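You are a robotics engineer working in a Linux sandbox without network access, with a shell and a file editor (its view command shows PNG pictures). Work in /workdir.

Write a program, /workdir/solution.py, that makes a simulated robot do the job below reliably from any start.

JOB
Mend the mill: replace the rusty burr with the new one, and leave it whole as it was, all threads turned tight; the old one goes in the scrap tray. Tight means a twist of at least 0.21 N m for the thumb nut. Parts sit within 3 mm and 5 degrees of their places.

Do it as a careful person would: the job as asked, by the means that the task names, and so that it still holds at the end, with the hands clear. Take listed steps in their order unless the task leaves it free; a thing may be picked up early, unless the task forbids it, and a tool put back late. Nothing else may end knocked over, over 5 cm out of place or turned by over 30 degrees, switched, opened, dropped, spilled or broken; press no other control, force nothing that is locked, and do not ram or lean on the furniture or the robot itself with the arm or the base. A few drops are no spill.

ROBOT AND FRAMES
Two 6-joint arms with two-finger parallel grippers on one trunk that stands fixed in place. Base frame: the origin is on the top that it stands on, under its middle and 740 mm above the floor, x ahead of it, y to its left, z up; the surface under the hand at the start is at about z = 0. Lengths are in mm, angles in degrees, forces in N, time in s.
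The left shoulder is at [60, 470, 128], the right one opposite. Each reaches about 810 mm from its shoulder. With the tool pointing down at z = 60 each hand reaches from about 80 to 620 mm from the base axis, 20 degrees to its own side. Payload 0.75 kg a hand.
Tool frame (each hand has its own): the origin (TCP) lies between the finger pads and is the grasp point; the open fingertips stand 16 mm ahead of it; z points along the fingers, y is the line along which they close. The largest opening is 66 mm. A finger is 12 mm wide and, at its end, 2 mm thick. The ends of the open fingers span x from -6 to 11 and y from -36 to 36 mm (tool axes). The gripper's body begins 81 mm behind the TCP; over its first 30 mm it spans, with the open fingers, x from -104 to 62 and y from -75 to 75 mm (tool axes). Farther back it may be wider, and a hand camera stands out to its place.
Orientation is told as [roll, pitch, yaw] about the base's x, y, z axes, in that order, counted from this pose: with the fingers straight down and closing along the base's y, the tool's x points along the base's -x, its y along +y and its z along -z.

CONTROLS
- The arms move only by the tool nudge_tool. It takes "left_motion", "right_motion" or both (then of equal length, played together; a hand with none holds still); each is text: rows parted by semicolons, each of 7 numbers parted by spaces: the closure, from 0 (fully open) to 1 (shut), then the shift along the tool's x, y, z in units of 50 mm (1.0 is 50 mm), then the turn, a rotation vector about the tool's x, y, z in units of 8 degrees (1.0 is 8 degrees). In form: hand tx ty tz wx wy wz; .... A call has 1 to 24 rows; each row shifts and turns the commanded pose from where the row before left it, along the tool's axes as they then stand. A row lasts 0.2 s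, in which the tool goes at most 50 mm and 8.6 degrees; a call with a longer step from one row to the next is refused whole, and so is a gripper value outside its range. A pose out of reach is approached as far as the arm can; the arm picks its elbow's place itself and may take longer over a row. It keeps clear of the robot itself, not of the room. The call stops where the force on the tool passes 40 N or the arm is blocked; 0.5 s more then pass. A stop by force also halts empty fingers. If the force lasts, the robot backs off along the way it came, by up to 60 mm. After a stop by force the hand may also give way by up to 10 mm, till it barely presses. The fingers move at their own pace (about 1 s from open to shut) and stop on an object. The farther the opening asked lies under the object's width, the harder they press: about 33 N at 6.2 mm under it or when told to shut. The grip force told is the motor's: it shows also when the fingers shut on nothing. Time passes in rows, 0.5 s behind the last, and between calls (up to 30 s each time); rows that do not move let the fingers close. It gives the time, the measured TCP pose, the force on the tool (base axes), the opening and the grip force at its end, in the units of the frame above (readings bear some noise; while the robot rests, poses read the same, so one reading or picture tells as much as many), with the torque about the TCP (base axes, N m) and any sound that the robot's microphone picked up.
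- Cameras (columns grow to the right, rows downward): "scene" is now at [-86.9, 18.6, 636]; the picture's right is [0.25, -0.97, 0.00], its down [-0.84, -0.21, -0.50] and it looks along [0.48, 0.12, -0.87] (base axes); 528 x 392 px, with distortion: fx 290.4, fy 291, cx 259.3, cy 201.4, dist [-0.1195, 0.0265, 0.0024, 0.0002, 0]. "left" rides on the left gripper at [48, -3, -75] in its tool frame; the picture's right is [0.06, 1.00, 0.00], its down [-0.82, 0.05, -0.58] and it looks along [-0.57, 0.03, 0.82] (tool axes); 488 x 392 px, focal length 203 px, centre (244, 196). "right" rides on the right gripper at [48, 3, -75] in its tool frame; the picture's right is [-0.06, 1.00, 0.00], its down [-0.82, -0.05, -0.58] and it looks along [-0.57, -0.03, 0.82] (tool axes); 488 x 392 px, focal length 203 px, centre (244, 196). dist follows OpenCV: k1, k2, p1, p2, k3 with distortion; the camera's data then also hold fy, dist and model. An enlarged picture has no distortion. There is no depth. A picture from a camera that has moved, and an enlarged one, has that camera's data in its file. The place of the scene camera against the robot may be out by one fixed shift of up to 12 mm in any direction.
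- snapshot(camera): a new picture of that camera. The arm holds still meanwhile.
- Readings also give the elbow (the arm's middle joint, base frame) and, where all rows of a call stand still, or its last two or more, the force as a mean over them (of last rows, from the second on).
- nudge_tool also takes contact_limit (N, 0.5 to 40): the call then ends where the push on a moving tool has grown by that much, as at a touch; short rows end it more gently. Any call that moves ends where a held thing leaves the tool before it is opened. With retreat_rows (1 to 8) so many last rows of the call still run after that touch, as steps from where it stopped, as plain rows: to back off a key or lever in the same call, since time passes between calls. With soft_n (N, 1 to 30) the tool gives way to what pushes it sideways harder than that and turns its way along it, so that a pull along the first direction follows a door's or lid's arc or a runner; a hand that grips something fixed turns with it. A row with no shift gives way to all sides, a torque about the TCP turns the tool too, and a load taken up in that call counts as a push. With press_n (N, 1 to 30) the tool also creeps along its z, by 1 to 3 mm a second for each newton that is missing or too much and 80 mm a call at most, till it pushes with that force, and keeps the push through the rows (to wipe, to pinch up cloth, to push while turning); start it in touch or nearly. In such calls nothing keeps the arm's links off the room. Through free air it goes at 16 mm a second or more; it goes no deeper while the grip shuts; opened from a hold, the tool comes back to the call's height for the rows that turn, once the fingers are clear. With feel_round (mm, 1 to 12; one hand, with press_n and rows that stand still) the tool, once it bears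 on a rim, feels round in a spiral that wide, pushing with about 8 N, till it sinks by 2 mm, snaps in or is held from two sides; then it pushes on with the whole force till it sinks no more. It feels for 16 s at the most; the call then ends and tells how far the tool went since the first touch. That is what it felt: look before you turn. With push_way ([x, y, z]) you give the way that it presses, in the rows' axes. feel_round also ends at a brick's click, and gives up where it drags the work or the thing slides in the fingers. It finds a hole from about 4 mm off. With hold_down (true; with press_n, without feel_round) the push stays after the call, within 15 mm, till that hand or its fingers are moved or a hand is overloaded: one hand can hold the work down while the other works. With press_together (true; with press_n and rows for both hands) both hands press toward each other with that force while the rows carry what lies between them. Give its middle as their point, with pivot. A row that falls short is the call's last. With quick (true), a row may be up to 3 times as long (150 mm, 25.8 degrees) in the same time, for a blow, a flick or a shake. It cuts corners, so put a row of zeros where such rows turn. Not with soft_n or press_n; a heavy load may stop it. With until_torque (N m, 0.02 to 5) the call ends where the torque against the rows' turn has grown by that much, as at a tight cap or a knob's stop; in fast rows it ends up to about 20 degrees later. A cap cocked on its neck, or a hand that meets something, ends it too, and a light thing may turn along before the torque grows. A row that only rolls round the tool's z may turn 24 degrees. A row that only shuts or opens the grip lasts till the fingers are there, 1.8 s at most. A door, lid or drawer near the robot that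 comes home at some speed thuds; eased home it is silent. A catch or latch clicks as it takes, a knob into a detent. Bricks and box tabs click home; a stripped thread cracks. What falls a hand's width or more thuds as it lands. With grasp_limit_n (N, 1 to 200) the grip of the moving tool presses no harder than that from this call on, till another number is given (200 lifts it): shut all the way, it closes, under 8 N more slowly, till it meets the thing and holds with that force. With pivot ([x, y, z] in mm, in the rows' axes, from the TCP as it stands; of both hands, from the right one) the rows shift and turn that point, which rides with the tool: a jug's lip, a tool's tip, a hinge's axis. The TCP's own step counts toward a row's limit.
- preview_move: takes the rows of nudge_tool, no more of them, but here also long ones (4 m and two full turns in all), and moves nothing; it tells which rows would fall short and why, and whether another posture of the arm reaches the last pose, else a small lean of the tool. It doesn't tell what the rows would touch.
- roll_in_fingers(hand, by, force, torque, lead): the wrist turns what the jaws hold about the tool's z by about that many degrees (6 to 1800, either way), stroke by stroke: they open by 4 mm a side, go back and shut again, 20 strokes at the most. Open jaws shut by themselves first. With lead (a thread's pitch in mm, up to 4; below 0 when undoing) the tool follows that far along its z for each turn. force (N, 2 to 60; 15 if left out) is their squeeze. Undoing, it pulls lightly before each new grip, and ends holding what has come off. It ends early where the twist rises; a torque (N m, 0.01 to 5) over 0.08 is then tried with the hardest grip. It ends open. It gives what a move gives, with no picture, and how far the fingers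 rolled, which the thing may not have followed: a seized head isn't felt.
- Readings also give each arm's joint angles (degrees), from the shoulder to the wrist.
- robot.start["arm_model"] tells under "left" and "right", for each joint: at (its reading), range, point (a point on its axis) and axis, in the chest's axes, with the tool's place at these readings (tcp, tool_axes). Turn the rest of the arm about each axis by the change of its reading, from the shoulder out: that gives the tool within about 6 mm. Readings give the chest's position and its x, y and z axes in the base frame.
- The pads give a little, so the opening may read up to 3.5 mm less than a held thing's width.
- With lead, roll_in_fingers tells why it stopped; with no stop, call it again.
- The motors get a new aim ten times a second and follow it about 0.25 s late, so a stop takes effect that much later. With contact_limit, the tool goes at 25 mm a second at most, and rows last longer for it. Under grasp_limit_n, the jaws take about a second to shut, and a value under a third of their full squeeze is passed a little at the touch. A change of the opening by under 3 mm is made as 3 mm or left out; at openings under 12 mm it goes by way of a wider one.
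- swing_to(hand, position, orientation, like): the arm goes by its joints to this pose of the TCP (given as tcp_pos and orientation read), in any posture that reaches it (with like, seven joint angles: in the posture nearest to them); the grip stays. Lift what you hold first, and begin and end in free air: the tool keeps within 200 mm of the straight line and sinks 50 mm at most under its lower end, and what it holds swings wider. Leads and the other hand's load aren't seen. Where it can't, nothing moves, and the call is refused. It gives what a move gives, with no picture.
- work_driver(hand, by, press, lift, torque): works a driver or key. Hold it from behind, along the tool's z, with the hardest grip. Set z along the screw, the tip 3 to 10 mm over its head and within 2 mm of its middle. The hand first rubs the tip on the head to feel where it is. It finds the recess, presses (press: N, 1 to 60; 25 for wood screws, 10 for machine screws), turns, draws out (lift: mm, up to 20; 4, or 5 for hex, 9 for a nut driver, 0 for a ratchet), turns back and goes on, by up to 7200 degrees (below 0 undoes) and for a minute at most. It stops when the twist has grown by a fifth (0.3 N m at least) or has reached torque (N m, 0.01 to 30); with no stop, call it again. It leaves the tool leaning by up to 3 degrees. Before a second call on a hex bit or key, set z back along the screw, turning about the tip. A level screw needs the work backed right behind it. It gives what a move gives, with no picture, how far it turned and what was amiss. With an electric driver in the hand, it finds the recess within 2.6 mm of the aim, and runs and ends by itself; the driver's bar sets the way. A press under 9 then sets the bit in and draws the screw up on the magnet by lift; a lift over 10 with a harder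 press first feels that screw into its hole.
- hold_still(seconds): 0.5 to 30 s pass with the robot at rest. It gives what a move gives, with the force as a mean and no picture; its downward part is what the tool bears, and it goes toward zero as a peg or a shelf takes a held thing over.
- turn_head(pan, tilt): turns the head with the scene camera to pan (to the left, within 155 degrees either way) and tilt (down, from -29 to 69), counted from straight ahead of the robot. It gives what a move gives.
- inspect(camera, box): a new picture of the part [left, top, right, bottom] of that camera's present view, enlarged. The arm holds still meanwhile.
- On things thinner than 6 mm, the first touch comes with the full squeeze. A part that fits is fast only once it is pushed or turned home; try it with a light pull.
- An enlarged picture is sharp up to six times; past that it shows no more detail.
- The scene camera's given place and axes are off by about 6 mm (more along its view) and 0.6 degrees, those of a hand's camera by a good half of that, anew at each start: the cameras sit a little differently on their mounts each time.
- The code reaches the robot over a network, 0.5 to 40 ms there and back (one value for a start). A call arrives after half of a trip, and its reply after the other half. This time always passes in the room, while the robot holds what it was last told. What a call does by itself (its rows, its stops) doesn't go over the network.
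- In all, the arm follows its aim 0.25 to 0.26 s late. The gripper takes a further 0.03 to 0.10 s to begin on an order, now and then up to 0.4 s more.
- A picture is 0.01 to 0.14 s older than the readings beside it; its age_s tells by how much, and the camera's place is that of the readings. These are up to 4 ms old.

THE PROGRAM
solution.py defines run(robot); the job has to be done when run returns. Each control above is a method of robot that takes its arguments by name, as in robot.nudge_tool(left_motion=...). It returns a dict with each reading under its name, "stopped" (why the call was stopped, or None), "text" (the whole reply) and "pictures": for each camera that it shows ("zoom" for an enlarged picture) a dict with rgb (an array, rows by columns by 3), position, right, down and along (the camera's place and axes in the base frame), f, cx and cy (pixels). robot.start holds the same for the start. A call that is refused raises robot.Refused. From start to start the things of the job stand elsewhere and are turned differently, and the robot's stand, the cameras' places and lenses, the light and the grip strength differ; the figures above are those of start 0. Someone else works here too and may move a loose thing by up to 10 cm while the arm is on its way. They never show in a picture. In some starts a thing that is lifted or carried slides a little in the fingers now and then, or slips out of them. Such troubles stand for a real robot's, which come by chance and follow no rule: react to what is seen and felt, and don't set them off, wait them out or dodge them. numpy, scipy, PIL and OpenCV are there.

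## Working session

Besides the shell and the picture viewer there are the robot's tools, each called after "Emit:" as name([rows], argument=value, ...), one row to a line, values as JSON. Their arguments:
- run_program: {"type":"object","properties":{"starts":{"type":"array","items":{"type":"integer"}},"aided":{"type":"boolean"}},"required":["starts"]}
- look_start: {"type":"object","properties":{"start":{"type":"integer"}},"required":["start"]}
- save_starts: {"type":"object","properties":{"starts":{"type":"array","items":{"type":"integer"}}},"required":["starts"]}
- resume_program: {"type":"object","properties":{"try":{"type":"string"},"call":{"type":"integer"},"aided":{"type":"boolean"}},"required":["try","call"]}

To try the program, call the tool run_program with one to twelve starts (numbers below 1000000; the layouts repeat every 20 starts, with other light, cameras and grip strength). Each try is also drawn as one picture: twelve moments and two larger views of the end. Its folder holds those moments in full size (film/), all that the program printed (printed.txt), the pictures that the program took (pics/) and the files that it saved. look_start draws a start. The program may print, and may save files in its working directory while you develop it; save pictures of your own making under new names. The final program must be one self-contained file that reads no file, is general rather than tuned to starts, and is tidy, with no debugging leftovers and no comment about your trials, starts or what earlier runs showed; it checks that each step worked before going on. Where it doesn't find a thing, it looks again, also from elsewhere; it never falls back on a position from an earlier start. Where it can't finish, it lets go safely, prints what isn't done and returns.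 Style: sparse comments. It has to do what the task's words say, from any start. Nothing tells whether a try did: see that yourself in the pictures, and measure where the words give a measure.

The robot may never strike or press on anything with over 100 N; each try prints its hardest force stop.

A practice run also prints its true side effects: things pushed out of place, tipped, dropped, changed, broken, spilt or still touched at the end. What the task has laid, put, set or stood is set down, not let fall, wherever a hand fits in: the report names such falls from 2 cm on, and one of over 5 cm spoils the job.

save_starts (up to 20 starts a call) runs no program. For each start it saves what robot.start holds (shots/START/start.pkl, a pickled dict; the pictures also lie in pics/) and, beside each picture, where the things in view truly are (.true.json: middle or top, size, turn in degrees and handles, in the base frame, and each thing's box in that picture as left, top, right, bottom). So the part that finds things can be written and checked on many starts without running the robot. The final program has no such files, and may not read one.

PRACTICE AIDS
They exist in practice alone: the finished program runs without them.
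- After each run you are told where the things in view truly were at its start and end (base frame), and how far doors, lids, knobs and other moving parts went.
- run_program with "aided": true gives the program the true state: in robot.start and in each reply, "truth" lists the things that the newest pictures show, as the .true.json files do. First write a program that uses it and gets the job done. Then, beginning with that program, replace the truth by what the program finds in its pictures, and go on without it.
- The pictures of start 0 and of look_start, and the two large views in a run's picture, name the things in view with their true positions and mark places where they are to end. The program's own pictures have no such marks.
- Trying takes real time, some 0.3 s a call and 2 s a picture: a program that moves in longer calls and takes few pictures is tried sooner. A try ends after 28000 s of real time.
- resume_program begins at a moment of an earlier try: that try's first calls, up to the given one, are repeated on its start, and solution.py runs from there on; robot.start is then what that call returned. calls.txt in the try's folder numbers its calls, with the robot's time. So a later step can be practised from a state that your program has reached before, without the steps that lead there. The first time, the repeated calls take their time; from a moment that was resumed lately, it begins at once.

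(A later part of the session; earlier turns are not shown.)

```bash
cd /workdir && ls && wc -l src/*.py && cat src/f_job.py | sed -n 1,470p
```

```text
L.sh
S.sh
T.sh
build.py
cal.pkl
cs.pkl
ed.py
exp
geo1.py
geo2.py
geo3.py
geo4.py
kin.py
lib.py
miss.py
mont.py
pics
raw.py
runs
seg.py
shapes.py
shots
solution.py
src
src_old1
src_old2
src_old3
start0
t1.py
t10.py
t11.py
t12.py
t13.py
t14.py
t15.py
t2.py
t3.py
t4.py
t5.py
t6.py
t7.py
t8.py
t9.py
vis.py
  224 src/a_geom.py
   42 src/b_shapes.py
  207 src/c_vision.py
  273 src/d_arm.py
   69 src/dev.py
   68 src/e_table.py
  910 src/f_job.py
 1793 total


# ---------------------------------------------------------------- the job

TIP, THREAD_START, PITCH = 198.0, 194.0, 1.0
STROKE = 320
TIGHT, AIM_TWIST, WRIST_FRICTION = 0.21, 0.29, 0.05
ANY_YAW = range(0, 360, 10)
NEARLY = [3, 3, 2, 0.4, 0.4, 0.5]


def pinch(height, ahead, pitch=0.0, aside=0.0):
    """A grip, in the part's frame: the pads meet it at that height, that far ahead of the TCP."""
    return hand_at([0, aside, height], 0, pitch) @ upright(-3, 0, -ahead)


def fan(height, ahead, pitches=range(-175, 180, 10), aside=0.0):
    return [pinch(height, ahead, pitch, aside) for pitch in pitches]


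class Part(Thing):
    """A part of the mill, with its seat on the shaft and the heights where it can catch on the way there.

    Its holds are pairs of a width and grips: the first for working with it, the others for picking it up anyhow.
    """

    def __init__(self, name, shape, tint, radius, seat, gates, spare, holds, yaws=ANY_YAW):
        super().__init__(name, shape, upright(z=seat))
        self.tint, self.radius, self.seat, self.gates = tint, radius, seat, gates
        self.spare, self.holds, self.yaws = spare, holds, yaws
        self.width, self.rest, self.lean, self.play = holds[0][0], seat, 0, 2.4
        self.centre = np.array([0, 0, shape.mid]) if yaws is ANY_YAW else np.array([41.0, 0, 5])
        self.lost = self.handled = self.balked = False
        self.blocked, self.absent = [], []

    @property
    def opening(self):
        return min(66, self.width + self.spare)

    def seated(self):
        lean = 8 if self.name == 'crank' else 5
        return (norm(self.T[:2, 3]) < self.play and self.seat - 4 < self.T[2, 3] < self.rest + 2.8
                and tilt(self.T) < lean and (self.yaws is ANY_YAW or abs(bearing(self.T[:3, 0])) < 10))

    def fallen(self):
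        return tilt(self.pose()) > 33

    def laying(self, grip):
        """The tool's pose for setting the part down at the origin from that grip, leaning as planned."""
        turns = [turn(side * self.lean * grip[:3, 1]) for side in (1, -1)]
        T = max((frame(R, -R @ self.centre) for R in turns), key=lambda T: tilt(T @ grip))
        return raised(T, -self.shape.extent(T)[0]) @ grip

    def spread(self, shift, height, lean, turning):
        return [shift, shift, height, lean, lean, 0 if self.yaws is ANY_YAW else turning]


def make_parts():
    burr = 19, 97, (TIP, 188, 178), 13, [(37, fan(10, 11, (33, 40, 47))), (37, fan(10, 10))]
    ring = [(52.5, fan(22, 5, (25, 35, 45))), (52.5, fan(17, 7))]
    hopper = [(3.5, fan(44, 9, [0], -50.5) + fan(44, 9, [0], 50.5)),
              (3.5, fan(46, 10, range(-50, 51, 10), -50.5) + fan(46, 10, range(-50, 51, 10), 50.5)),
              (61, fan(4, 11, range(115, 250, 10)))]
    crank = [(20, [upright(yaw=yaw) @ pinch(5, 11.5) for yaw in (0, 180)]),
             (25.5, [upright(82.3, yaw=yaw) @ grip for yaw in (90, 270) for grip in fan(26, 8)])]
    nut = [(26.5, [pinch(10.5, 7.5)]), (26.5, fan(10.5, 7.5)), (26.5, fan(9, 12.5))]
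    return [Part('rusty burr', BURR, RUST, *burr), Part('new burr', BURR, STEEL, *burr),
            Part('ring burr', RING, STEEL, 27, 93, (97,), 14, ring),
            Part('hopper', HOPPER, BRASS, 52, 119, (127,), 20, hopper),
            Part('crank', CRANK, IRON, 55, 178, (TIP, 188), 18, crank, (0,)),
            Part('thumb nut', NUT, BRASS, 14, 188, (TIP,), 17, nut)]


class Job:
    def __init__(self, robot):
        self.robot, self.head = robot, Head(robot)
        self.arms = [Arm(robot, 'left'), Arm(robot, 'right')]
        self.mill = Thing('mill', MILL, np.eye(4))
        self.shaft = Thing('shaft', SHAFT, np.eye(4), self.mill)
        self.tray = Thing('scrap tray', TRAY, np.eye(4))
        self.fixed = [Thing('mast', MAST, np.eye(4))]
        self.fixed += [Thing('arm base', ARM_BASE, upright(*arm.shoulder[:2])) for arm in self.arms]
        self.parts = self.old, self.new, self.ring, self.hopper, self.crank, self.nut = make_parts()
        for part in self.parts:
            part.on = self.mill
        self.nut.rest = THREAD_START
        self.new.on, self.new.lost = None, True
        self.threaded = self.tight = True
        self.checked, self.map, self.part = False, None, None

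    def on_mill(self):
        return [self.mill, self.shaft] + [p for p in self.parts if p.on is self.mill and not p.lost]

    def landmarks(self):
        covered = (self.ring, self.old, self.new) if self.hopper in self.on_mill() else ()
        return [t for t in self.on_mill() if t not in covered]

    def in_sight(self):
        """All that can hide an edge."""
        return [self.mill, self.shaft] + [p for p in self.parts if not p.lost] + [a.fingers for a in self.arms]

    # ------------------------------------------------------------ moving about

    def over_floor(self, T, width, floor):
        return apply(T, HAND_BODY)[:, 2].min() > floor + 16 and finger_bulk(width).extent(T)[0] > floor - 2

    def clearance(self, T, width, apart=None):
        """The room that the hand has at T."""
        if not self.over_floor(T, width, min(0, apart.shape.extent(apart.pose())[0]) if apart else 0):
            return 0.0
        body = apply(T, HAND_BODY)
        points = np.vstack([body] + [apply(T, corners(box)) for box in finger_bulk(width).boxes])
        things = [self.mill, self.shaft, self.tray, *self.fixed]
        things += [p for p in self.parts if p is not apart and not p.lost and p.on not in self.arms]
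        seated = apart is not None and norm(T[:2, 3] - self.mill.T[:2, 3]) < 60 and T[2, 3] > 100
        return min(t.shape.distance(apply(inv(t.pose()), body if seated else points)) for t in things)

    def aloft(self, T, part=None, grip=None):
        """T at the height where the hand, with the part in that grip, passes over the mill."""
        low = T[2, 3] - 22 if part is None else part.shape.extent(T @ inv(grip))[0]
        top = max(t.shape.extent(t.pose())[1] for t in self.on_mill() if t is not part)
        return raised(T, top + 12 - low)

    def stance(self, arm, part, T, grip, yaws):
        """The handiest pose of the tool for that grip on the part at T, or None."""
        options = []
        for yaw in yaws:
            H = T @ upright(yaw=yaw) @ grip
            swing = abs(wrap(bearing(-H[:3, 0]) - arm.azimuth(H[:3, 3])))
            lean = 180 - tilt(H)
            cost = swing * (0.1 + lean / 100) + lean + 200 * abs(H[2, 1])
            cost += 150 * sum(abs(H[:3, 1] @ way) > 0.8 for way in part.blocked)
            cost += 0.4 * norm(gap(arm.true, H)[3:]) * (norm(gap(arm.true, H)[:3]) < 130)
            if lean < 72 and abs(H[2, 1]) < 0.5:
                options.append((cost, H))
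        options.sort(key=lambda option: option[0])
        for room, (_, H) in product((15, 4, 1), options):
            if self.clearance(H, part.opening, part) > room and self.within_reach(arm, H, part, grip):
                return H
        return None

    def within_reach(self, arm, T, *load):
        return arm.reaches(T, self.aloft(T, *load)) and all(
            t.shape.distance(apply(inv(t.pose()), arm.forearm(T))) > 55 for t in self.on_mill() + self.fixed[:1])

    def held(self, arm):
        return next((p for p in self.parts if p.on is arm), None)

    def travel(self, arm, T):
        """Up, across and down to T, with the other arm out of the way."""
        self.park(*(other for other in self.arms if other is not arm))
        self.fly(arm, T)

    def fly(self, arm, T):
        part = self.held(arm)
        load = (part, inv(part.T)) if part else ()
        path = [raised(P, max(0, self.aloft(P, *load)[2, 3] - P[2, 3])) for P in (arm.true, T)]
        if not arm.reaches(path[0], margin=0):
            inward = unit(np.r_[arm.shoulder[:2] - arm.true[:2, 3], 0])
            path[0] = next((P for k in range(1, 9) for P in [moved(path[0], 10 * k * inward)] if arm.reaches(P)), path[0])
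        q = arm.joints_for(T)
        if q is None:
            raise Trouble('a pose is out of reach')
        if abs(q[5] - arm.q[5]) > 80:
            between = arm.chain.forward((q + arm.q) / 2 + arm.offsets)[0]
            path.insert(1, frame(between[:3, :3], (path[0][:3, 3] + path[1][:3, 3]) / 2))
        arm.move(*path, T, step=30 if part else 38)
        if part:
            self.check_held(arm, part)

    def check_held(self, arm, part):
        """A thin wall leaves too small an opening to tell by, so then it looks."""
        if arm.width < 1.5 and not (part.width < 6 and self.measure_held(arm, part, [arm.look()])):
            raise Slip('the %s is not in the fingers' % part.name)

    def park(self, *arms):
        for arm in arms:
            T = hand_at([arm.shoulder[0] + 230, arm.shoulder[1], 300], 0)
            if norm(gap(arm.true, T)) > 30:
                self.fly(arm, T)

    def view_pose(self, arm, target, forward, ahead, pitch=0.0, swing=0.0):
        """A pose that has the target that far ahead of the tool and forward of its axis."""
        for more, aside in product(range(0, 50, 5), (0, 20, -20)):
            T = hand_at(target, arm.azimuth(target) + swing + aside, pitch + more) @ upright(forward, 0, -ahead)
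            if self.clearance(T, 66) > 15 and self.within_reach(arm, T):
                return T
        raise Trouble('no place to look from')

    # ------------------------------------------------------------ finding things

    def survey(self):
        """Finds the mill and the tray with the scene camera and maps the bare table."""
        self.park(*self.arms)
        for pan in (None, 0, 25, -25):
            if pan is not None:
                self.robot.turn_head(pan=pan, tilt=60)
            pic = self.head.look()
            if self.find_mill(pic) and self.find_tray(pic):
                self.find_leaflet(pic)
                self.map = Map(pic)
                self.arms.sort(key=lambda arm: norm(arm.shoulder[:2] - self.mill.T[:2, 3]))
                return
        raise Trouble('the mill or the scrap tray was not found')

    def find_mill(self, pic):
        mill = self.mill
        things = [t for t in self.landmarks() if t is not self.crank]
        if self.map is None:
            places = [upright(x, y) for x in range(120, 500, 80) for y in range(-400, 401, 80)]
            start = seek(pic, mill, [self.hopper, self.nut], places, 28)[0][1]
            guesses = [start @ upright(yaw=a) for a in range(0, 90, 10)]
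        else:
            guesses = [moved(erect(mill.T), [x, y, -mill.T[2, 3], 0, 0, a])
                       for x, y, a in product((-70, 0, 70), (-70, 0, 70), range(-40, 41, 10))]
        mill.T = seek(pic, mill, things, guesses, 22)[0][1]
        spread = {mill: [15, 15, 10, 0.6, 0.6, 5]}
        fit([pic], spread, things)
        near = self.head.look(apply(mill.T, [0, 0, 110]), 2.8)
        fit([near], spread, things, widths=(6, 4, 2.5, 1.5, 1))
        found = share(*things) > 0.45
        if self.map is None:
            options = []
            for T in [mill.T @ upright(yaw=a) for a in range(0, 360, 90)]:
                mill.T = T
                fit([near], {mill: [0.3] * 6}, [self.crank], things, (2, 1.2))
                options.append((share(self.crank), T))
            mill.T = max(options, key=lambda option: option[0])[1]
            log('crank', [round(o[0], 2) for o in options])  #DEV
        note('mill', [near], self.on_mill(), share(*things), mill.T[:3, 3], bearing(mill.T[:3, 0]), tilt(mill.T))  #DEV
        if found:
            level = erect(mill.T)
            level[2, 3] = 0
            correction = level @ inv(mill.T)
            self.head.error, pic.T, mill.T = correction @ self.head.error, correction @ pic.T, level
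        return found

    def find_tray(self, pic):
        T = Map(pic, 18).tray()
        if T is not None:
            self.tray.T = T
        return T is not None

    def find_leaflet(self, pic):
        page = Thing('page', LEAFLET_OUTLINE, np.eye(4))
        guesses = [upright(x, y, 0, a) for x, y, a in product((400, 480, 560), range(-320, 321, 80), range(-30, 31, 6))]
        page.T = seek(pic, page, [page], guesses, 22)[0][1]
        fit([pic], {page: [10, 10, 3, 1, 3, 4]}, [page])
        log('leaflet', share(page), apply(page.T, [96, 0, 133]), bearing(page.T[:3, 0]))  #DEV
        if share(page) > 0.42:
            self.fixed[3:] = [Thing('leaflet', LEAFLET, erect(page.T, 130))]

    def calibrate(self, arm):
        """Learns the arm's errors from views of the mill, which the scene camera checks has stayed put."""
        for _ in range(3):
            if arm.views:
                return
            self.park(*self.arms)
            for yaw in np.array([45, 0, -45]) * -np.sign(arm.shoulder[1]):
                arm.move(hand_at(arm.true[:3, 3], yaw))
                if arm.find_mount():
                    break
            self.survey()
            anchor = self.mill.T
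            for forward, ahead, pitch in ((130, 150, 0), (140, 100, 25), (30, 110, 0)):
                self.travel(arm, self.view_pose(arm, apply(anchor, [0, 0, 150]), forward, ahead, pitch))
                information = self.measure(arm, 120, 1.8, [8, 8, 8, 3, 3, 3], 20 if arm.views else 45)[1]
                if information is not None:
                    arm.learn(self.mill.T, information, anchor, MILL.mid)
                self.mill.T = anchor
            self.survey()
            if len(arm.views) < 2 or norm(gap(anchor, self.mill.T)) > 4:
                arm.views = []
        if not arm.views:
            raise Trouble('the %s hand does not see the mill' % arm.hand)

    def measure(self, arm, height, zoom, spread, reach=0, free=None):
        """Fits the mill, and any free parts, to new pictures; their information is None if it isn't there."""
        mill, things, others = self.mill, self.landmarks(), self.in_sight()
        wide, part, kept = arm.look(), self.held(arm), self.mill.T
        if reach:
            guesses = [mill.T @ upright(yaw=a) for a in (0, -4, 4, -8, 8)]
            mill.T = seek(wide, mill, things, guesses, reach, others, level=False)[0][1]
            fit([wide], {mill: spread}, things, others)
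        pics = [wide, arm.look(apply(mill.T, [0, 0, height]), zoom)]
        if part and not self.measure_held(arm, part, pics):
            mill.T = kept
            raise Stuck('the %s has shifted in the fingers' % part.name)
        information = refine(pics, {mill: spread, **(free or {})}, things, others, (8, 6, 4, 3, 2, 1.5, 1, 1))
        note('sight', pics, things + [part] * bool(part), 'all %.2f' % share(*things), ' '.join('%s %.2f' % (t.name[:3], share(t)) for t in things), mill.T[:3, 3], rotvec(mill.T[:3, :3]), *['%s %s' % (t.name, gap(np.eye(4), t.T).round(1)) for t in free or ()], others=others)  #DEV
        return pics, information if share(*things) > 0.4 else None

    def sight(self, arm, height, zoom=2.0, free=None):
        """Brings the mill's pose, as this hand sees it at that height, up to date; gives the pictures."""
        kept = {t: t.T for t in self.on_mill()}
        for spread, reach in ((NEARLY, 0), ([8, 8, 3, 0.5, 0.5, 3], 50)):
            pics, information = self.measure(arm, height, zoom, spread, reach, free)
            if information is not None and (reach or share(*self.landmarks()) > 0.55):
                self.mill.T = erect(self.mill.T, height)
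                return pics
            for thing, T in kept.items():
                thing.T = T
        raise Astray('the mill is not where it was')

    def measure_held(self, arm, part, pics):
        """Fits the part's pose in the fingers, where it may have slid or swung; tells whether it is there."""
        others, kept = self.in_sight(), part.T
        spread = {part: part.spread(1.5, 1.5, 3, 2)}
        refine(pics, spread, [part], others)
        best = share(part), part.T
        if best[0] < 0.7:
            shifted = [raised(arm.true, -slid) @ jog(np.eye(4), np.array([0, 0, 0, 0, swing, 0]), 10) @ kept
                       for swing, slid in product((0, -10, 10, -22, 22, -40, 40), (0, 6, 12, 18))]
            for _, T in seek(pics[0], part, [part], shifted, 12, others, level=False)[:4]:
                part.T = inv(arm.true) @ T
                refine(pics, spread, [part], others)
                best = max(best, (share(part) - 0.03, part.T), key=lambda b: b[0])
        part.T = best[1] if best[0] > 0.42 else kept
        log('held', part.name, best[0], gap(kept, part.T), 'at', part.T[:3, 3])  #DEV
        return best[0] > 0.42

    def floor_under(self, pic, uv, height):
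        """Where the middle of a loose thing at that pixel is, on the mill's lid or else on the table."""
        p = pic.on_level(uv, 93 + height)
        on_lid = np.abs(apply(inv(self.mill.T), p)[:2]).max() < 63
        return p if on_lid else pic.on_level(uv, 3 + height)

    def recognise(self, pics, part, uv, reach):
        """The part's best pose near that pixel of the last picture, however it lies, and its score."""
        if part.yaws is ANY_YAW:
            turns = [(0, 0), (180, 0), *product((22, 45), range(0, 360, 30)), *product((68, 90, 120, 150), range(0, 360, 20))]
            turns = [turn([0, 0, yaw]) @ turn([0, lean, 0]) for lean, yaw in turns]
        else:
            turns = [turn([0, 0, yaw]) @ turn([roll, 0, 0]) for roll in (0, 90, -90, 180) for yaw in range(0, 360, 10)]
        guesses, others = [], self.in_sight()
        for R in turns:
            T = frame(R, -R @ part.centre)
            guesses.append(moved(T, self.floor_under(pics[-1], uv, -part.shape.extent(T)[0])))
        found = seek(pics[-1], part, [part], guesses, reach, others)
        options = []
        for _, T in found[:7] + [next(f for f in found if tilt(f[1]) < 1)]:
            part.T = T
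            fit(pics, {part: part.spread(5, 5, 10, 8)}, [part], others, (5, 3, 2, 1.3, 1))
            options.append((share(part) + 0.05 * (tilt(part.T) < 30) - self.doubt(part), part.T))
        score, part.T = max(options, key=lambda option: option[0])
        note('recognise', pics, [part], part.name, score, part.T[:3, 3], tilt(part.T), [(round(s, 2), round(tilt(T))) for s, T in options], others=others)  #DEV
        return score

    def doubt(self, part):
        """What speaks against a loose part at its pose: another thing is there, or a closer look didn't show it."""
        middle = apply(part.T, part.centre)
        taken = any(t.shape.distance(apply(inv(t.pose()), [middle])) < 3 for t in self.in_sight()[:-2] if t is not part)
        return 0.3 * (taken and not self.round_shaft(part)) + 0.12 * sum(norm(p - middle) < 25 for p in part.absent)

    def round_shaft(self, part):
        bore = min(r for r, _ in part.shape.profile or [(4, 0)])
        return norm(apply(inv(self.mill.T) @ part.pose(), [0, 0, part.shape.mid])[:2]) < bore + 3 and not part.fallen()

    def pick_out(self, camera, part, likely, count):
        """Tries the patches of the part's tint in that camera's view; tells whether one is the part."""
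        wide = camera.look()
        seen = Map(wide, part.centre[2])
        blobs = [(score - (norm(xy - likely[:2]) / 600 if likely is not None else 0), xy)
                 for score, xy in seen.blobs(part.tint, min(part.radius, 18 if part is self.crank else 52))
                 if self.map.top[self.map.cell(xy)] or norm(xy - self.mill.T[:2, 3]) < 190]
        best = 0.0, part.T
        for _, xy in sorted(blobs, key=lambda blob: -blob[0])[:count]:
            p = np.r_[xy, part.centre[2]]
            size = wide.f * part.radius / norm(p - wide.T[:3, 3])
            near = camera.look(p, np.clip(70 / size, 1.2, 6))
            reach = int(size * near.f / wide.f)
            score = self.recognise([near], part, near.project(p), reach)
            best = max(best, (score, part.T), key=lambda b: b[0])
            if score > 0.7:
                break
        part.T = best[1]
        return best[0] > 0.55

    def search(self, part):
        """Looks for a part whose place is not known: from the head, then from the hands."""
        likely = part.pose()[:3, 3] if part.handled else None
        part.put_on(None)
        self.survey()
        if not (part is self.old and self.in_tray(part) or any(
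                self.pick_out(camera, part, likely, count) for camera, count in self.lookouts())):
            raise Trouble('the %s was not found' % part.name)
        middle = apply(part.T, part.centre)
        if self.round_shaft(part):
            self.calibrate(self.arms[0])
            if not self.inspect(self.arms[0], part):
                part.absent.append(middle)
            return
        part.lost = False
        if part is self.old and (np.abs(apply(inv(self.tray.T), middle)) < [48, 38, 35]).all():
            part.put_on(self.tray)

    def in_tray(self, part):
        middle = apply(self.tray.T, [0, 0, 18])
        pic = self.head.look(middle, 6)
        return self.recognise([pic], part, pic.project(middle), 110) > 0.6

    def lookouts(self):
        """Aims one camera after another at the table."""
        yield self.head, 4
        for pan, down in ((35, 66), (-35, 66), (80, 66), (-80, 66), (0, 60)):
            self.robot.turn_head(pan=pan, tilt=down)
            yield self.head, 3
        for arm, (x, y) in product(self.arms, ((0, 0), (90, 0), (0, 130), (0, -130), (-130, 0), (60, 300), (60, -300))):
            try:
                self.calibrate(arm)
                self.travel(arm, self.view_pose(arm, self.mill.T[:3, 3] + [x, y, 0], 20, 270, 10))
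            except Trouble:
                continue
            yield arm, 3

    # ------------------------------------------------------------ taking and laying down

    def choose(self, part, goal):
        """An arm and a grip that take the part to the goal, or else to a better place and posture on the table."""
        (part.width, grips), pose, part.lean = part.holds[0], part.pose(), 0
        for goal, arm, grip in product((goal, None), self.arms, () if part.fallen() else grips):
            if self.stance(arm, part, pose, grip, part.yaws) is not None and \
                    (goal is None or self.stance(arm, part, goal, grip, part.yaws) is not None):
                return arm, grip, False
        leans = (14, 24, 90) if part.fallen() else (0,)
        for part.lean, (part.width, grips) in product(leans, part.holds[1:] if part.on is None else ()):
            options = []
            for grip, arm in product(grips, self.arms):
                end = part.laying(grip)
                H = self.stance(arm, part, pose, grip, part.yaws) if self.over_floor(end, part.opening, 1) else None
                if H is not None:
                    options.append(((180 - tilt(H)) ** 2 + (180 - tilt(end)) ** 2 + 400 * self.arms.index(arm), arm, grip))
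            if options:
                return (*min(options, key=lambda option: option[0])[1:], True)
        part.absent.append(apply(pose, part.centre))
        part.lost = True
        raise Awkward('the %s is out of reach' % part.name)

    def locate(self, arm, part):
        """Measures a loose part from above it."""
        others, wide, expected = self.in_sight(), arm.look(), apply(part.T, part.centre)
        part.T = seek(wide, part, [part], [part.T], 25, others)[0][1]
        for again in (False, True):
            middle = apply(part.T, part.centre)
            pics = [wide, arm.look(middle, np.clip(norm(middle - wide.T[:3, 3]) / part.radius / 2.2, 1.3, 4))]
            refine(pics, {part: part.spread(5, 5, 5, 5)}, [part], others, (6, 4, 2.5, 1.5, 1))
            note('locate', pics, [part], part.name, share(part), part.T[:3, 3], tilt(part.T), others=others)  #DEV
            if share(part) > (0.5 if again else 0.58):
                return
            if again or self.recognise([wide], part, wide.project(expected), 90) < 0.5:
                part.absent.append(expected)
                part.lost = True
                raise Awkward('the %s is not where it was' % part.name)

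    def take(self, arm, part, grip):
        """Looks at the part from above, grips it and lifts it clear."""
        mounted, fallen = part.on is self.mill, part.fallen()
        for attempt in range(5):
            H = self.stance(arm, part, part.pose(), grip, part.yaws)
            if H is None or part.fallen() != fallen or attempt == 4:
                raise Awkward('the %s needs another grip' % part.name)
            way = unit(UP - H[:3, 2]) if fallen else UP
            hover = moved(H, (25 if mounted else 55) * way)
            if mounted and not attempt:
                hover[2, 3] = max(hover[2, 3], self.aloft(hover)[2, 3])
            away = gap(arm.true, hover)
            if attempt and norm(away[:3]) < 8 and norm(away[3:]) < 25:
                break
            arm.closure = 1 - part.opening / 66
            if attempt and norm(away) < 45:
```

```bash
cd /workdir && sed -n 470,915p src/f_job.py
```

```text
            if attempt and norm(away) < 45:
                arm.move(hover, step=15)
            else:
                self.travel(arm, hover)
            if mounted:
                self.sight(arm, part.T[2, 3] + part.shape.mid, free={part: part.spread(0.7, 1, 2, 1)})
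            else:
                self.locate(arm, part)
        self.close_in(arm, part, H, way)
        arm.grip(0)
        tlog(part)  #DEV
        if not part.width - 4 < arm.width < part.width + 3:
            raise Slip('the fingers missed the %s' % part.name)
        part.put_on(arm)
        part.handled, part.blocked, part.absent = True, [], []
        part.T[1, 3] = inv(grip)[1, 3]
        if mounted:
            self.draw_off(arm, part)
        else:
            arm.move(raised(arm.true, 30), step=10)
        self.check_held(arm, part)

    def close_in(self, arm, part, H, way):
        """Brings the open fingers round the part, stopping just short of what they touch."""
        arm.move(moved(H, 14 * way), step=10)
        drag, short = max(arm.force[2], 3), 0.0
        if not arm.arrived(1.2):
            arm.settle(moved(H, 14 * way), 1.2, 3)
        for _ in range(4):
            arm.move(raised(H, short), step=6)
            if arm.force[2] > drag + 4 or arm.miss()[2] > 4.5:
                short += 1.5 + max(0, arm.miss()[2] - 1)
                log('touch', part.name, short, arm.force, arm.miss())  #DEV
            elif arm.arrived(1.0):
                break
            if short > 5:
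                part.blocked.append(H[:3, 1])
                arm.move(moved(H, 40 * way), step=10)
                raise Awkward('something is in the way of the fingers at the %s' % part.name)

    def on_axis(self, part, z):
        """The tool's pose that has the held part on the shaft's axis at that height."""
        yaw = bearing((inv(self.mill.T) @ part.pose())[:3, 0]) if part.yaws is ANY_YAW else 0
        return self.mill.T @ upright(0, 0, z, yaw) @ inv(part.T)

    def height(self, part):
        return float((inv(self.mill.T) @ part.pose())[2, 3])

    def draw_off(self, arm, part):
        """Slides the held part up the shaft, rocking it where it binds."""
        here = inv(self.mill.T) @ part.pose()
        level = self.mill.T @ erect(here, part.shape.mid) @ inv(part.T)
        if tilt(here) > 1.5:
            arm.move(level, step=4, free=False)
        snug = part in (self.crank, self.nut)
        rise, rocks = 0.0, [0, 0] if part is self.nut else [1.5, -1.5, 3, -3]
        while self.height(part) < TIP + 2:
            rise += 4 if rise < 8 or snug else 12
            arm.move(raised(level, rise), step=6, free=False)
            while arm.miss()[2] < (-5.5 if snug else -11):
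                if not rocks:
                    arm.move(raised(arm.true, -2), free=False)
                    self.set_down(arm, part, arm.goal, self.height(part) - part.seat, self.mill)
                    self.threaded = part is self.nut
                    raise Stuck('the %s does not come off' % part.name)
                rock = jog(np.eye(4), np.array([0, 0, 0, 0, rocks.pop(0), 0]), 10)
                arm.move(raised(level @ rock, rise - 4), raised(level @ rock, rise), step=3, free=False)

    def touch_down(self, arm, part, H, floor=0.0):
        """Sets the held part down where it would be with the tool at H."""
        middle, place = apply(part.pose(), part.centre), apply(H @ part.T, part.centre)
        self.measure_held(arm, part, [arm.look(), arm.look(middle, 2 if part.radius < 30 else 1.3)])
        for part.lean in (part.lean, 14, 24, 34, 90):
            end = part.laying(inv(part.T))
            end = upright(*place[:2], floor, bearing(H[:3, 1]) - bearing(end[:3, 1])) @ end
            if self.over_floor(end, part.opening, -3) and arm.reaches(end, margin=0):
                H = end
                break
        arm.settle(raised(H, 11), 1.5, 2)
        self.set_down(arm, part, raised(H, 11), 11, None)
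        if part.lean < 45:
            part.T = erect(part.T)
            part.T[2, 3] = floor

    def set_down(self, arm, part, T, height, on):
        """Lowers the tool from T till the part, about that high over its place, stands, and lets go."""
        arm.begin_descent()
        for drop in np.arange(2.5, height + 18, 2.5):
            if arm.sink(raised(T, -drop)) > (2 if drop > height - 4 else 4.5):
                break
        log('down', part.name, part.pose()[:3, 3], tilt(part.pose()))  #DEV
        self.let_go(arm, part, on)

    def let_go(self, arm, part, on):
        part.put_on(on)
        arm.grip(part.opening)
        arm.move(raised(arm.true, 45), step=12)
        tlog(part)  #DEV

    def free_spot(self, arm, part):
        """The tool's pose for setting the held part down on bare table."""
        xy, room = self.map.xy[::5, ::5].reshape(-1, 2), self.map.room[::5, ::5].ravel()
        away = lambda p: np.linalg.norm(xy - p[:2], axis=1)
        room = np.minimum(room, away(arm.shoulder) - 150)
        cost = away(self.mill.T[:3, 3]) + 0.5 * np.abs(away(arm.shoulder) - 340)
        for other in self.parts:
            if other.on is None and other is not part and not other.lost:
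                room = np.minimum(room, away(apply(other.T, other.centre)) - other.radius)
        for thing in (self.new, self.tray):
            cost += np.maximum(0, 150 + part.radius - away(thing.pose()[:3, 3])) * (3 if part is self.hopper else 1)
        cost += 3 * np.maximum(0, part.radius + 55 - room) + 3 * np.maximum(0, 210 - away(self.mill.T[:3, 3]))
        fits = np.flatnonzero(room > max(part.radius + 22, 50))
        for k in fits[np.argsort(cost[fits])][:400]:
            H = self.stance(arm, part, upright(*xy[k]), part.laying(inv(part.T)), range(0, 360, 20))
            if H is not None and self.clearance(H, part.opening, part) > 20 and all(
                    self.map.room[self.map.cell(p)] > 6 for p in apply(H, [[-110, y, -81] for y in (-75, 0, 75)])):
                return H
        raise Trouble('no room to lay down the %s' % part.name)

    def lay_aside(self, arm, part):
        H = self.free_spot(arm, part)
        self.travel(arm, raised(H, 30))
        self.touch_down(arm, part, H)

    def scrap(self, arm, part):
        for _ in range(3):
            place = raised(self.tray.T, 4)
            H = self.stance(arm, part, place, inv(part.T), ANY_YAW)
            if H is None:
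                raise Trouble('the scrap tray is out of reach')
            self.travel(arm, raised(H, 70))
            if self.see_tray(arm) and norm(self.tray.T[:2, 3] - place[:2, 3]) < 25:
                break
        else:
            raise Astray('the scrap tray is not where it was')
        H = moved(H, self.tray.T[:3, 3] - place[:3, 3] + [0, 0, 4])
        arm.move(raised(H, 30), step=15)
        self.touch_down(arm, part, H, 4)
        part.put_on(self.tray)

    def see_tray(self, arm):
        pic, tray, others = arm.look(), self.tray, self.in_sight()
        kept = tray.T
        guesses = [moved(kept, [x, y, 0, 0, 0, a]) for x, y, a in product((-60, 0, 60), (-60, 0, 60), range(-30, 31, 10))]
        red = Map(pic, 15)
        inside = np.array([*product((-35, 0, 35), (-25, 0, 25), [0])], float)
        mask = red.tinted(RED)
        ranked = [(score + np.mean([mask[red.cell(p)] for p in apply(T, inside)]), T)
                  for score, T in seek(pic, tray, [tray], guesses, 40, others)]
        score, tray.T = max(ranked, key=lambda r: r[0])
        fit([pic], {tray: [8, 8, 1, 0, 0, 6]}, [tray], others)
        note('tray', [pic], [tray], score, share(tray), gap(kept, tray.T), others=others)  #DEV
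        if score < 0.8:
            tray.T = kept
        return score >= 0.8

    # ------------------------------------------------------------ putting parts on the shaft

    def slide_on(self, arm, part):
        """Threads the held part on the shaft, looking before each narrow place, and lets it go on its seat."""
        H = self.stance(arm, part, self.mill.T @ upright(z=part.seat), inv(part.T), part.yaws)
        if H is None:
            raise Trouble('the %s cannot be brought to the mill' % part.name)
        part.play += 0.4
        self.travel(arm, raised(H, TIP + 14 - part.seat))
        self.sight(arm, TIP)
        arm.settle(self.on_axis(part, TIP + 8), 1.2)
        if part.gates[0] < TIP:
            self.feed(arm, part, part.gates[0] + 9)
        for _ in range(6):
            self.sight(arm, min(self.height(part), TIP), 2.5 if part.gates[0] == TIP else 1.4)
            if self.feed(arm, part, part.rest - 7):
                break
            arm.move(raised(arm.true, 7), step=4, free=False)
        else:
            raise Stuck('the %s does not go on' % part.name)
        log('seated', part.name, gap(self.mill.T, part.pose()))  #DEV
        self.let_go(arm, part, self.mill)
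        if not self.inspect(arm, part):
            raise Slip('the %s is not on the shaft' % part.name)

    def feed(self, arm, part, lowest):
        """Lowers the held part along the shaft, stirring it where it catches; tells whether it got down."""
        T, z, stirs = self.on_axis(part, 0), self.height(part), 0
        arm.begin_descent()
        while z > lowest:
            fine = any(-20 < z - gate < 11 for gate in part.gates) or z < part.rest + 10
            z = max(lowest, z - (2.5 if fine else 7))
            load = arm.sink(raised(T, z), z > part.gates[-1] - 3)
            if load > (2 if fine else 3.5):
                log('bears', part.name, load, stirs, arm.trim, gap(self.mill.T, part.pose()))  #DEV
                if self.height(part) < part.rest + min(4.5, 0.6 * (part.gates[-1] - part.rest)):
                    return True
                stirs += 1
                rock = part is self.crank
                if stirs > 5 or all(arm.stir(radius, radius * rock) > load - 0.8 for radius in (3, 4.5)):
                    return False
        return True

    def inspect(self, arm, part):
        """Measures where the part is on the shaft; tells whether it is there at all."""
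        part.on, part.lost = self.mill, True
        self.travel(arm, self.view_pose(arm, apply(self.mill.T, [0, 0, part.seat + 15]), 70, 110, 15))
        height, others, best = part.seat + 15, self.in_sight(), (0.0, part.T)
        pics = self.sight(arm, height, 1.8 if part.radius < 30 else 1.3)
        heights = (THREAD_START, part.seat, TIP) if part is self.nut else (part.seat, *part.gates)
        for z, yaw in product(heights, [0] if part.yaws is ANY_YAW else range(0, 360, 10)):
            part.T = upright(z=z, yaw=yaw)
            fit(pics, {part: part.spread(2, 2, 4, 4)}, [part], others, (5, 3, 2, 1.3, 1))
            best = max(best, (share(part), part.T), key=lambda b: b[0])
            if best[0] > 0.7:
                break
        part.T, part.lost = best[1], best[0] < 0.5
        if not part.lost:
            refine(pics, {self.mill: NEARLY}, self.landmarks(), self.in_sight())
            refine(pics, {part: part.spread(2, 2, 4, 4)}, [part], self.in_sight())
            self.mill.T = erect(self.mill.T, height)
        note('inspect', pics, [part], part.name, best[0], share(part), gap(np.eye(4), part.T), part.seated(), others=others)  #DEV
        tlog(part, self.mill)  #DEV
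        if part.seated() and part is not self.nut:
            part.T = part.T if part is self.crank else erect(part.T, part.shape.mid)
            part.T[2, 3] = part.seat
        return not part.lost

    # ------------------------------------------------------------ the thumb nut

    def over_nut(self, arm, way):
        """The tool's pose on the nut at the start of a stroke."""
        p = apply(self.mill.T, [0, 0, self.nut.T[2, 3] + 19])
        return hand_at(p, arm.azimuth(p) + way * STROKE / 2)

    def meet_nut(self, arm, way):
        arm.closure = 1 - 40 / 66
        self.travel(arm, raised(self.over_nut(arm, way), 22))
        self.see_nut(arm)
        arm.settle(raised(self.over_nut(arm, way), 14), 1.2)

    def see_nut(self, arm):
        self.sight(arm, TIP, 2.5, {self.nut: [0.5, 0.5, 3, 1, 1, 0], self.crank: [0.1, 0.1, 0, 1, 3, 1]})

    def grip_nut(self, arm, way):
        arm.settle(self.over_nut(arm, way), 0.8, 3, step=6)
        arm.grip(0)
        if abs(arm.width - self.nut.width) > 3.5:
            raise Slip('the fingers missed the thumb nut')

    def stroke(self, arm, way, press=0.0, **options):
        """One turn of the wrist with the nut in the fingers; tells whether it went all the way."""
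        self.grip_nut(arm, way)
        advance, q = way * PITCH * STROKE / 360, arm.q[5]
        whole = arm.roll(way * STROKE, advance + press, **options)
        self.nut.T = raised(self.nut.T, -PITCH * (arm.q[5] - q) / 360)
        tlog(self.nut, self.crank)  #DEV
        return whole

    def wind_back(self, arm, way):
        arm.grip(40)
        arm.roll(-way * STROKE / 2 - arm.q[5])

    def unscrew(self, arm):
        self.meet_nut(arm, -1)
        for count in range(14):
            loose = self.nut.T[2, 3] > THREAD_START - 0.5
            self.stroke(arm, -1)
            self.nut.T[2, 3] = min(self.nut.T[2, 3], THREAD_START)
            if loose:
                break
            self.wind_back(arm, -1)
            if count % 2 == 0:
                self.see_nut(arm)
        self.threaded = False
        self.leave_nut(arm)

    def leave_nut(self, arm):
        arm.grip(self.nut.opening)
        arm.move(raised(arm.true, 25), step=10)

    def screw_on(self, arm):
        nut = self.nut
        self.meet_nut(arm, 1)
        self.threaded = True
        for _ in range(14):
            z = nut.T[2, 3]
            press, rate = (1.5 if z > THREAD_START - 1.5 else 0), (10 if z < nut.seat + 1.6 else 23.9)
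            if not self.stroke(arm, 1, press, rate=rate, until_torque=0.1):
                self.wind_back(arm, 0)
                self.see_nut(arm)
                if nut.T[2, 3] > nut.seat + 3:
                    self.unscrew(arm)
                    raise Stuck('the thumb nut binds on its thread')
                if self.tighten(arm):
                    self.tight = True
                    return self.leave_nut(arm)
            self.wind_back(arm, 1)
            self.see_nut(arm)
        raise Stuck('the thumb nut does not come tight')

    def tighten(self, arm):
        """Turns the nut in small steps till the wrist feels it tight, short of where the pads would slip."""
        self.grip_nut(arm, 0)
        twists = []
        while len(twists) < 24 and sum(t > 0.2 for t in twists) < 7:
            arm.roll(2)
            twists.append(-np.mean([arm.feel() for _ in range(2)]) - WRIST_FRICTION)
            log('tighten', arm.q[5], twists[-1], arm.width)  #DEV
            tlog(self.nut, self.mill)  #DEV
            if min(twists[-2:]) > AIM_TWIST:
                break
        return max(twists) > TIGHT + 0.03

    # ------------------------------------------------------------ the order of the work

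    def kept(self):
        """The parts that are on the mill as they should end."""
        kept = []
        for part, wanted in zip(self.on_mill()[2:], self.parts[1:]):
            if part is not wanted or not part.seated():
                break
            kept.append(part)
        return kept

    def goal(self, part):
        """Where the part goes next; None is the bare table."""
        if part is self.old:
            return raised(self.tray.T, 4)
        below = [p for p in self.on_mill()[2:] if p is not part]
        ready = below == self.kept()[:len(below)] and part is self.parts[1 + len(below)] and self.old.on is self.tray
        return self.mill.T @ upright(z=part.seat) if ready and not part.balked else None

    def fetch(self, part):
        self.part = part
        part.balked = False
        arm, grip, part.balked = self.choose(part, self.goal(part))
        self.calibrate(arm)
        self.take(arm, part, grip)

    def deliver(self, arm, part):
        self.part, goal = part, self.goal(part)
        if goal is None or self.stance(arm, part, goal, inv(part.T), part.yaws) is None:
            self.lay_aside(arm, part)
        elif part is self.old:
            self.scrap(arm, part)
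        else:
            self.slide_on(arm, part)

    def work_nut(self, work):
        self.part, self.tight = self.nut, False
        for arm in self.arms:
            if self.within_reach(arm, raised(self.over_nut(arm, 0), 22)):
                self.calibrate(arm)
                return work(arm)
        raise Trouble('the thumb nut is out of reach')

    def step(self):
        """Does the next thing that is needed; tells whether there was one."""
        stack, kept = self.on_mill()[2:], self.kept()
        held = [p for p in self.parts if p.on in self.arms]
        lost = [p for p in self.parts if p.lost]
        self.part = None
        if held:
            self.deliver(held[0].on, held[0])
        elif lost:
            self.search(lost[0])
        elif stack != kept and self.nut in stack and self.threaded:
            self.work_nut(self.unscrew)
        elif stack != kept:
            self.fetch(stack[-1])
        elif self.old.on is not self.tray:
            self.fetch(self.old)
        elif self.nut not in kept:
            self.fetch(self.parts[1 + len(kept)])
        elif not self.tight:
            self.work_nut(self.screw_on)
        elif not self.checked:
            self.checked = self.old.lost = True
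        else:
            return False
        return True

    def recover(self, trouble):
        """Gets the hand clear and finds out how things stand."""
        if isinstance(trouble, Awkward):
            return
        if isinstance(trouble, Astray):
            return self.survey()
        part = self.part
        for arm in self.arms:
            held = self.held(arm)
            if held and not isinstance(trouble, Slip):
                held.balked = True
                if norm(held.pose()[:2, 3] - self.mill.T[:2, 3]) < 8:
                    self.draw_off(arm, held)
            elif part and (held or norm(arm.true[:3, 3] - part.pose()[:3, 3]) < 150):
                near = norm(part.pose()[:2, 3] - self.mill.T[:2, 3]) < 60
                part.put_on(None)
                arm.grip(max(arm.width, min(arm.width + 14, part.opening)))
                arm.move(raised(arm.true, 30), step=10)
                if near:
                    self.inspect(arm, part)
                else:
                    part.lost = True

    def mend(self):
        troubles = []
        for _ in range(150):
            try:
                if troubles and troubles[-1]:
                    self.recover(troubles[-1])
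                    troubles.append(None)
                checkpoint(self, 'step%d' % DEV['calls'])  #DEV
                if not self.step():
                    return
            except Trouble as trouble:
                print(trouble)
                log('TROUBLE', type(trouble).__name__, trouble, self.part and self.part.name)  #DEV
                tlog(*self.parts, self.mill)  #DEV
                troubles.append(trouble)
                if [str(t) for t in troubles].count(str(trouble)) > (1 if type(trouble) is Trouble else 5):
                    return

    def finish(self):
        """Sets down what is still held, takes the hands away and tells what is not done."""
        for arm in self.arms:
            try:
                if self.held(arm):
                    self.lay_aside(arm, self.held(arm))
                arm.grip(max(arm.width, min(arm.width + 14, 66)))
                self.park(arm)
            except Trouble as trouble:
                print(trouble)
        undone = ['the %s is not in its place' % p.name for p in self.parts[1:] if p not in self.kept()]
        undone += ['the thumb nut is not tight'] * (not self.tight)
        undone += ['the rusty burr is not seen in the scrap tray'] * (self.old.on is not self.tray)
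        print('Not done: ' + '; '.join(undone) if undone else 'The mill is mended.')


def run(robot):
    job = Job(robot)
    job.mend()
    job.finish()
```

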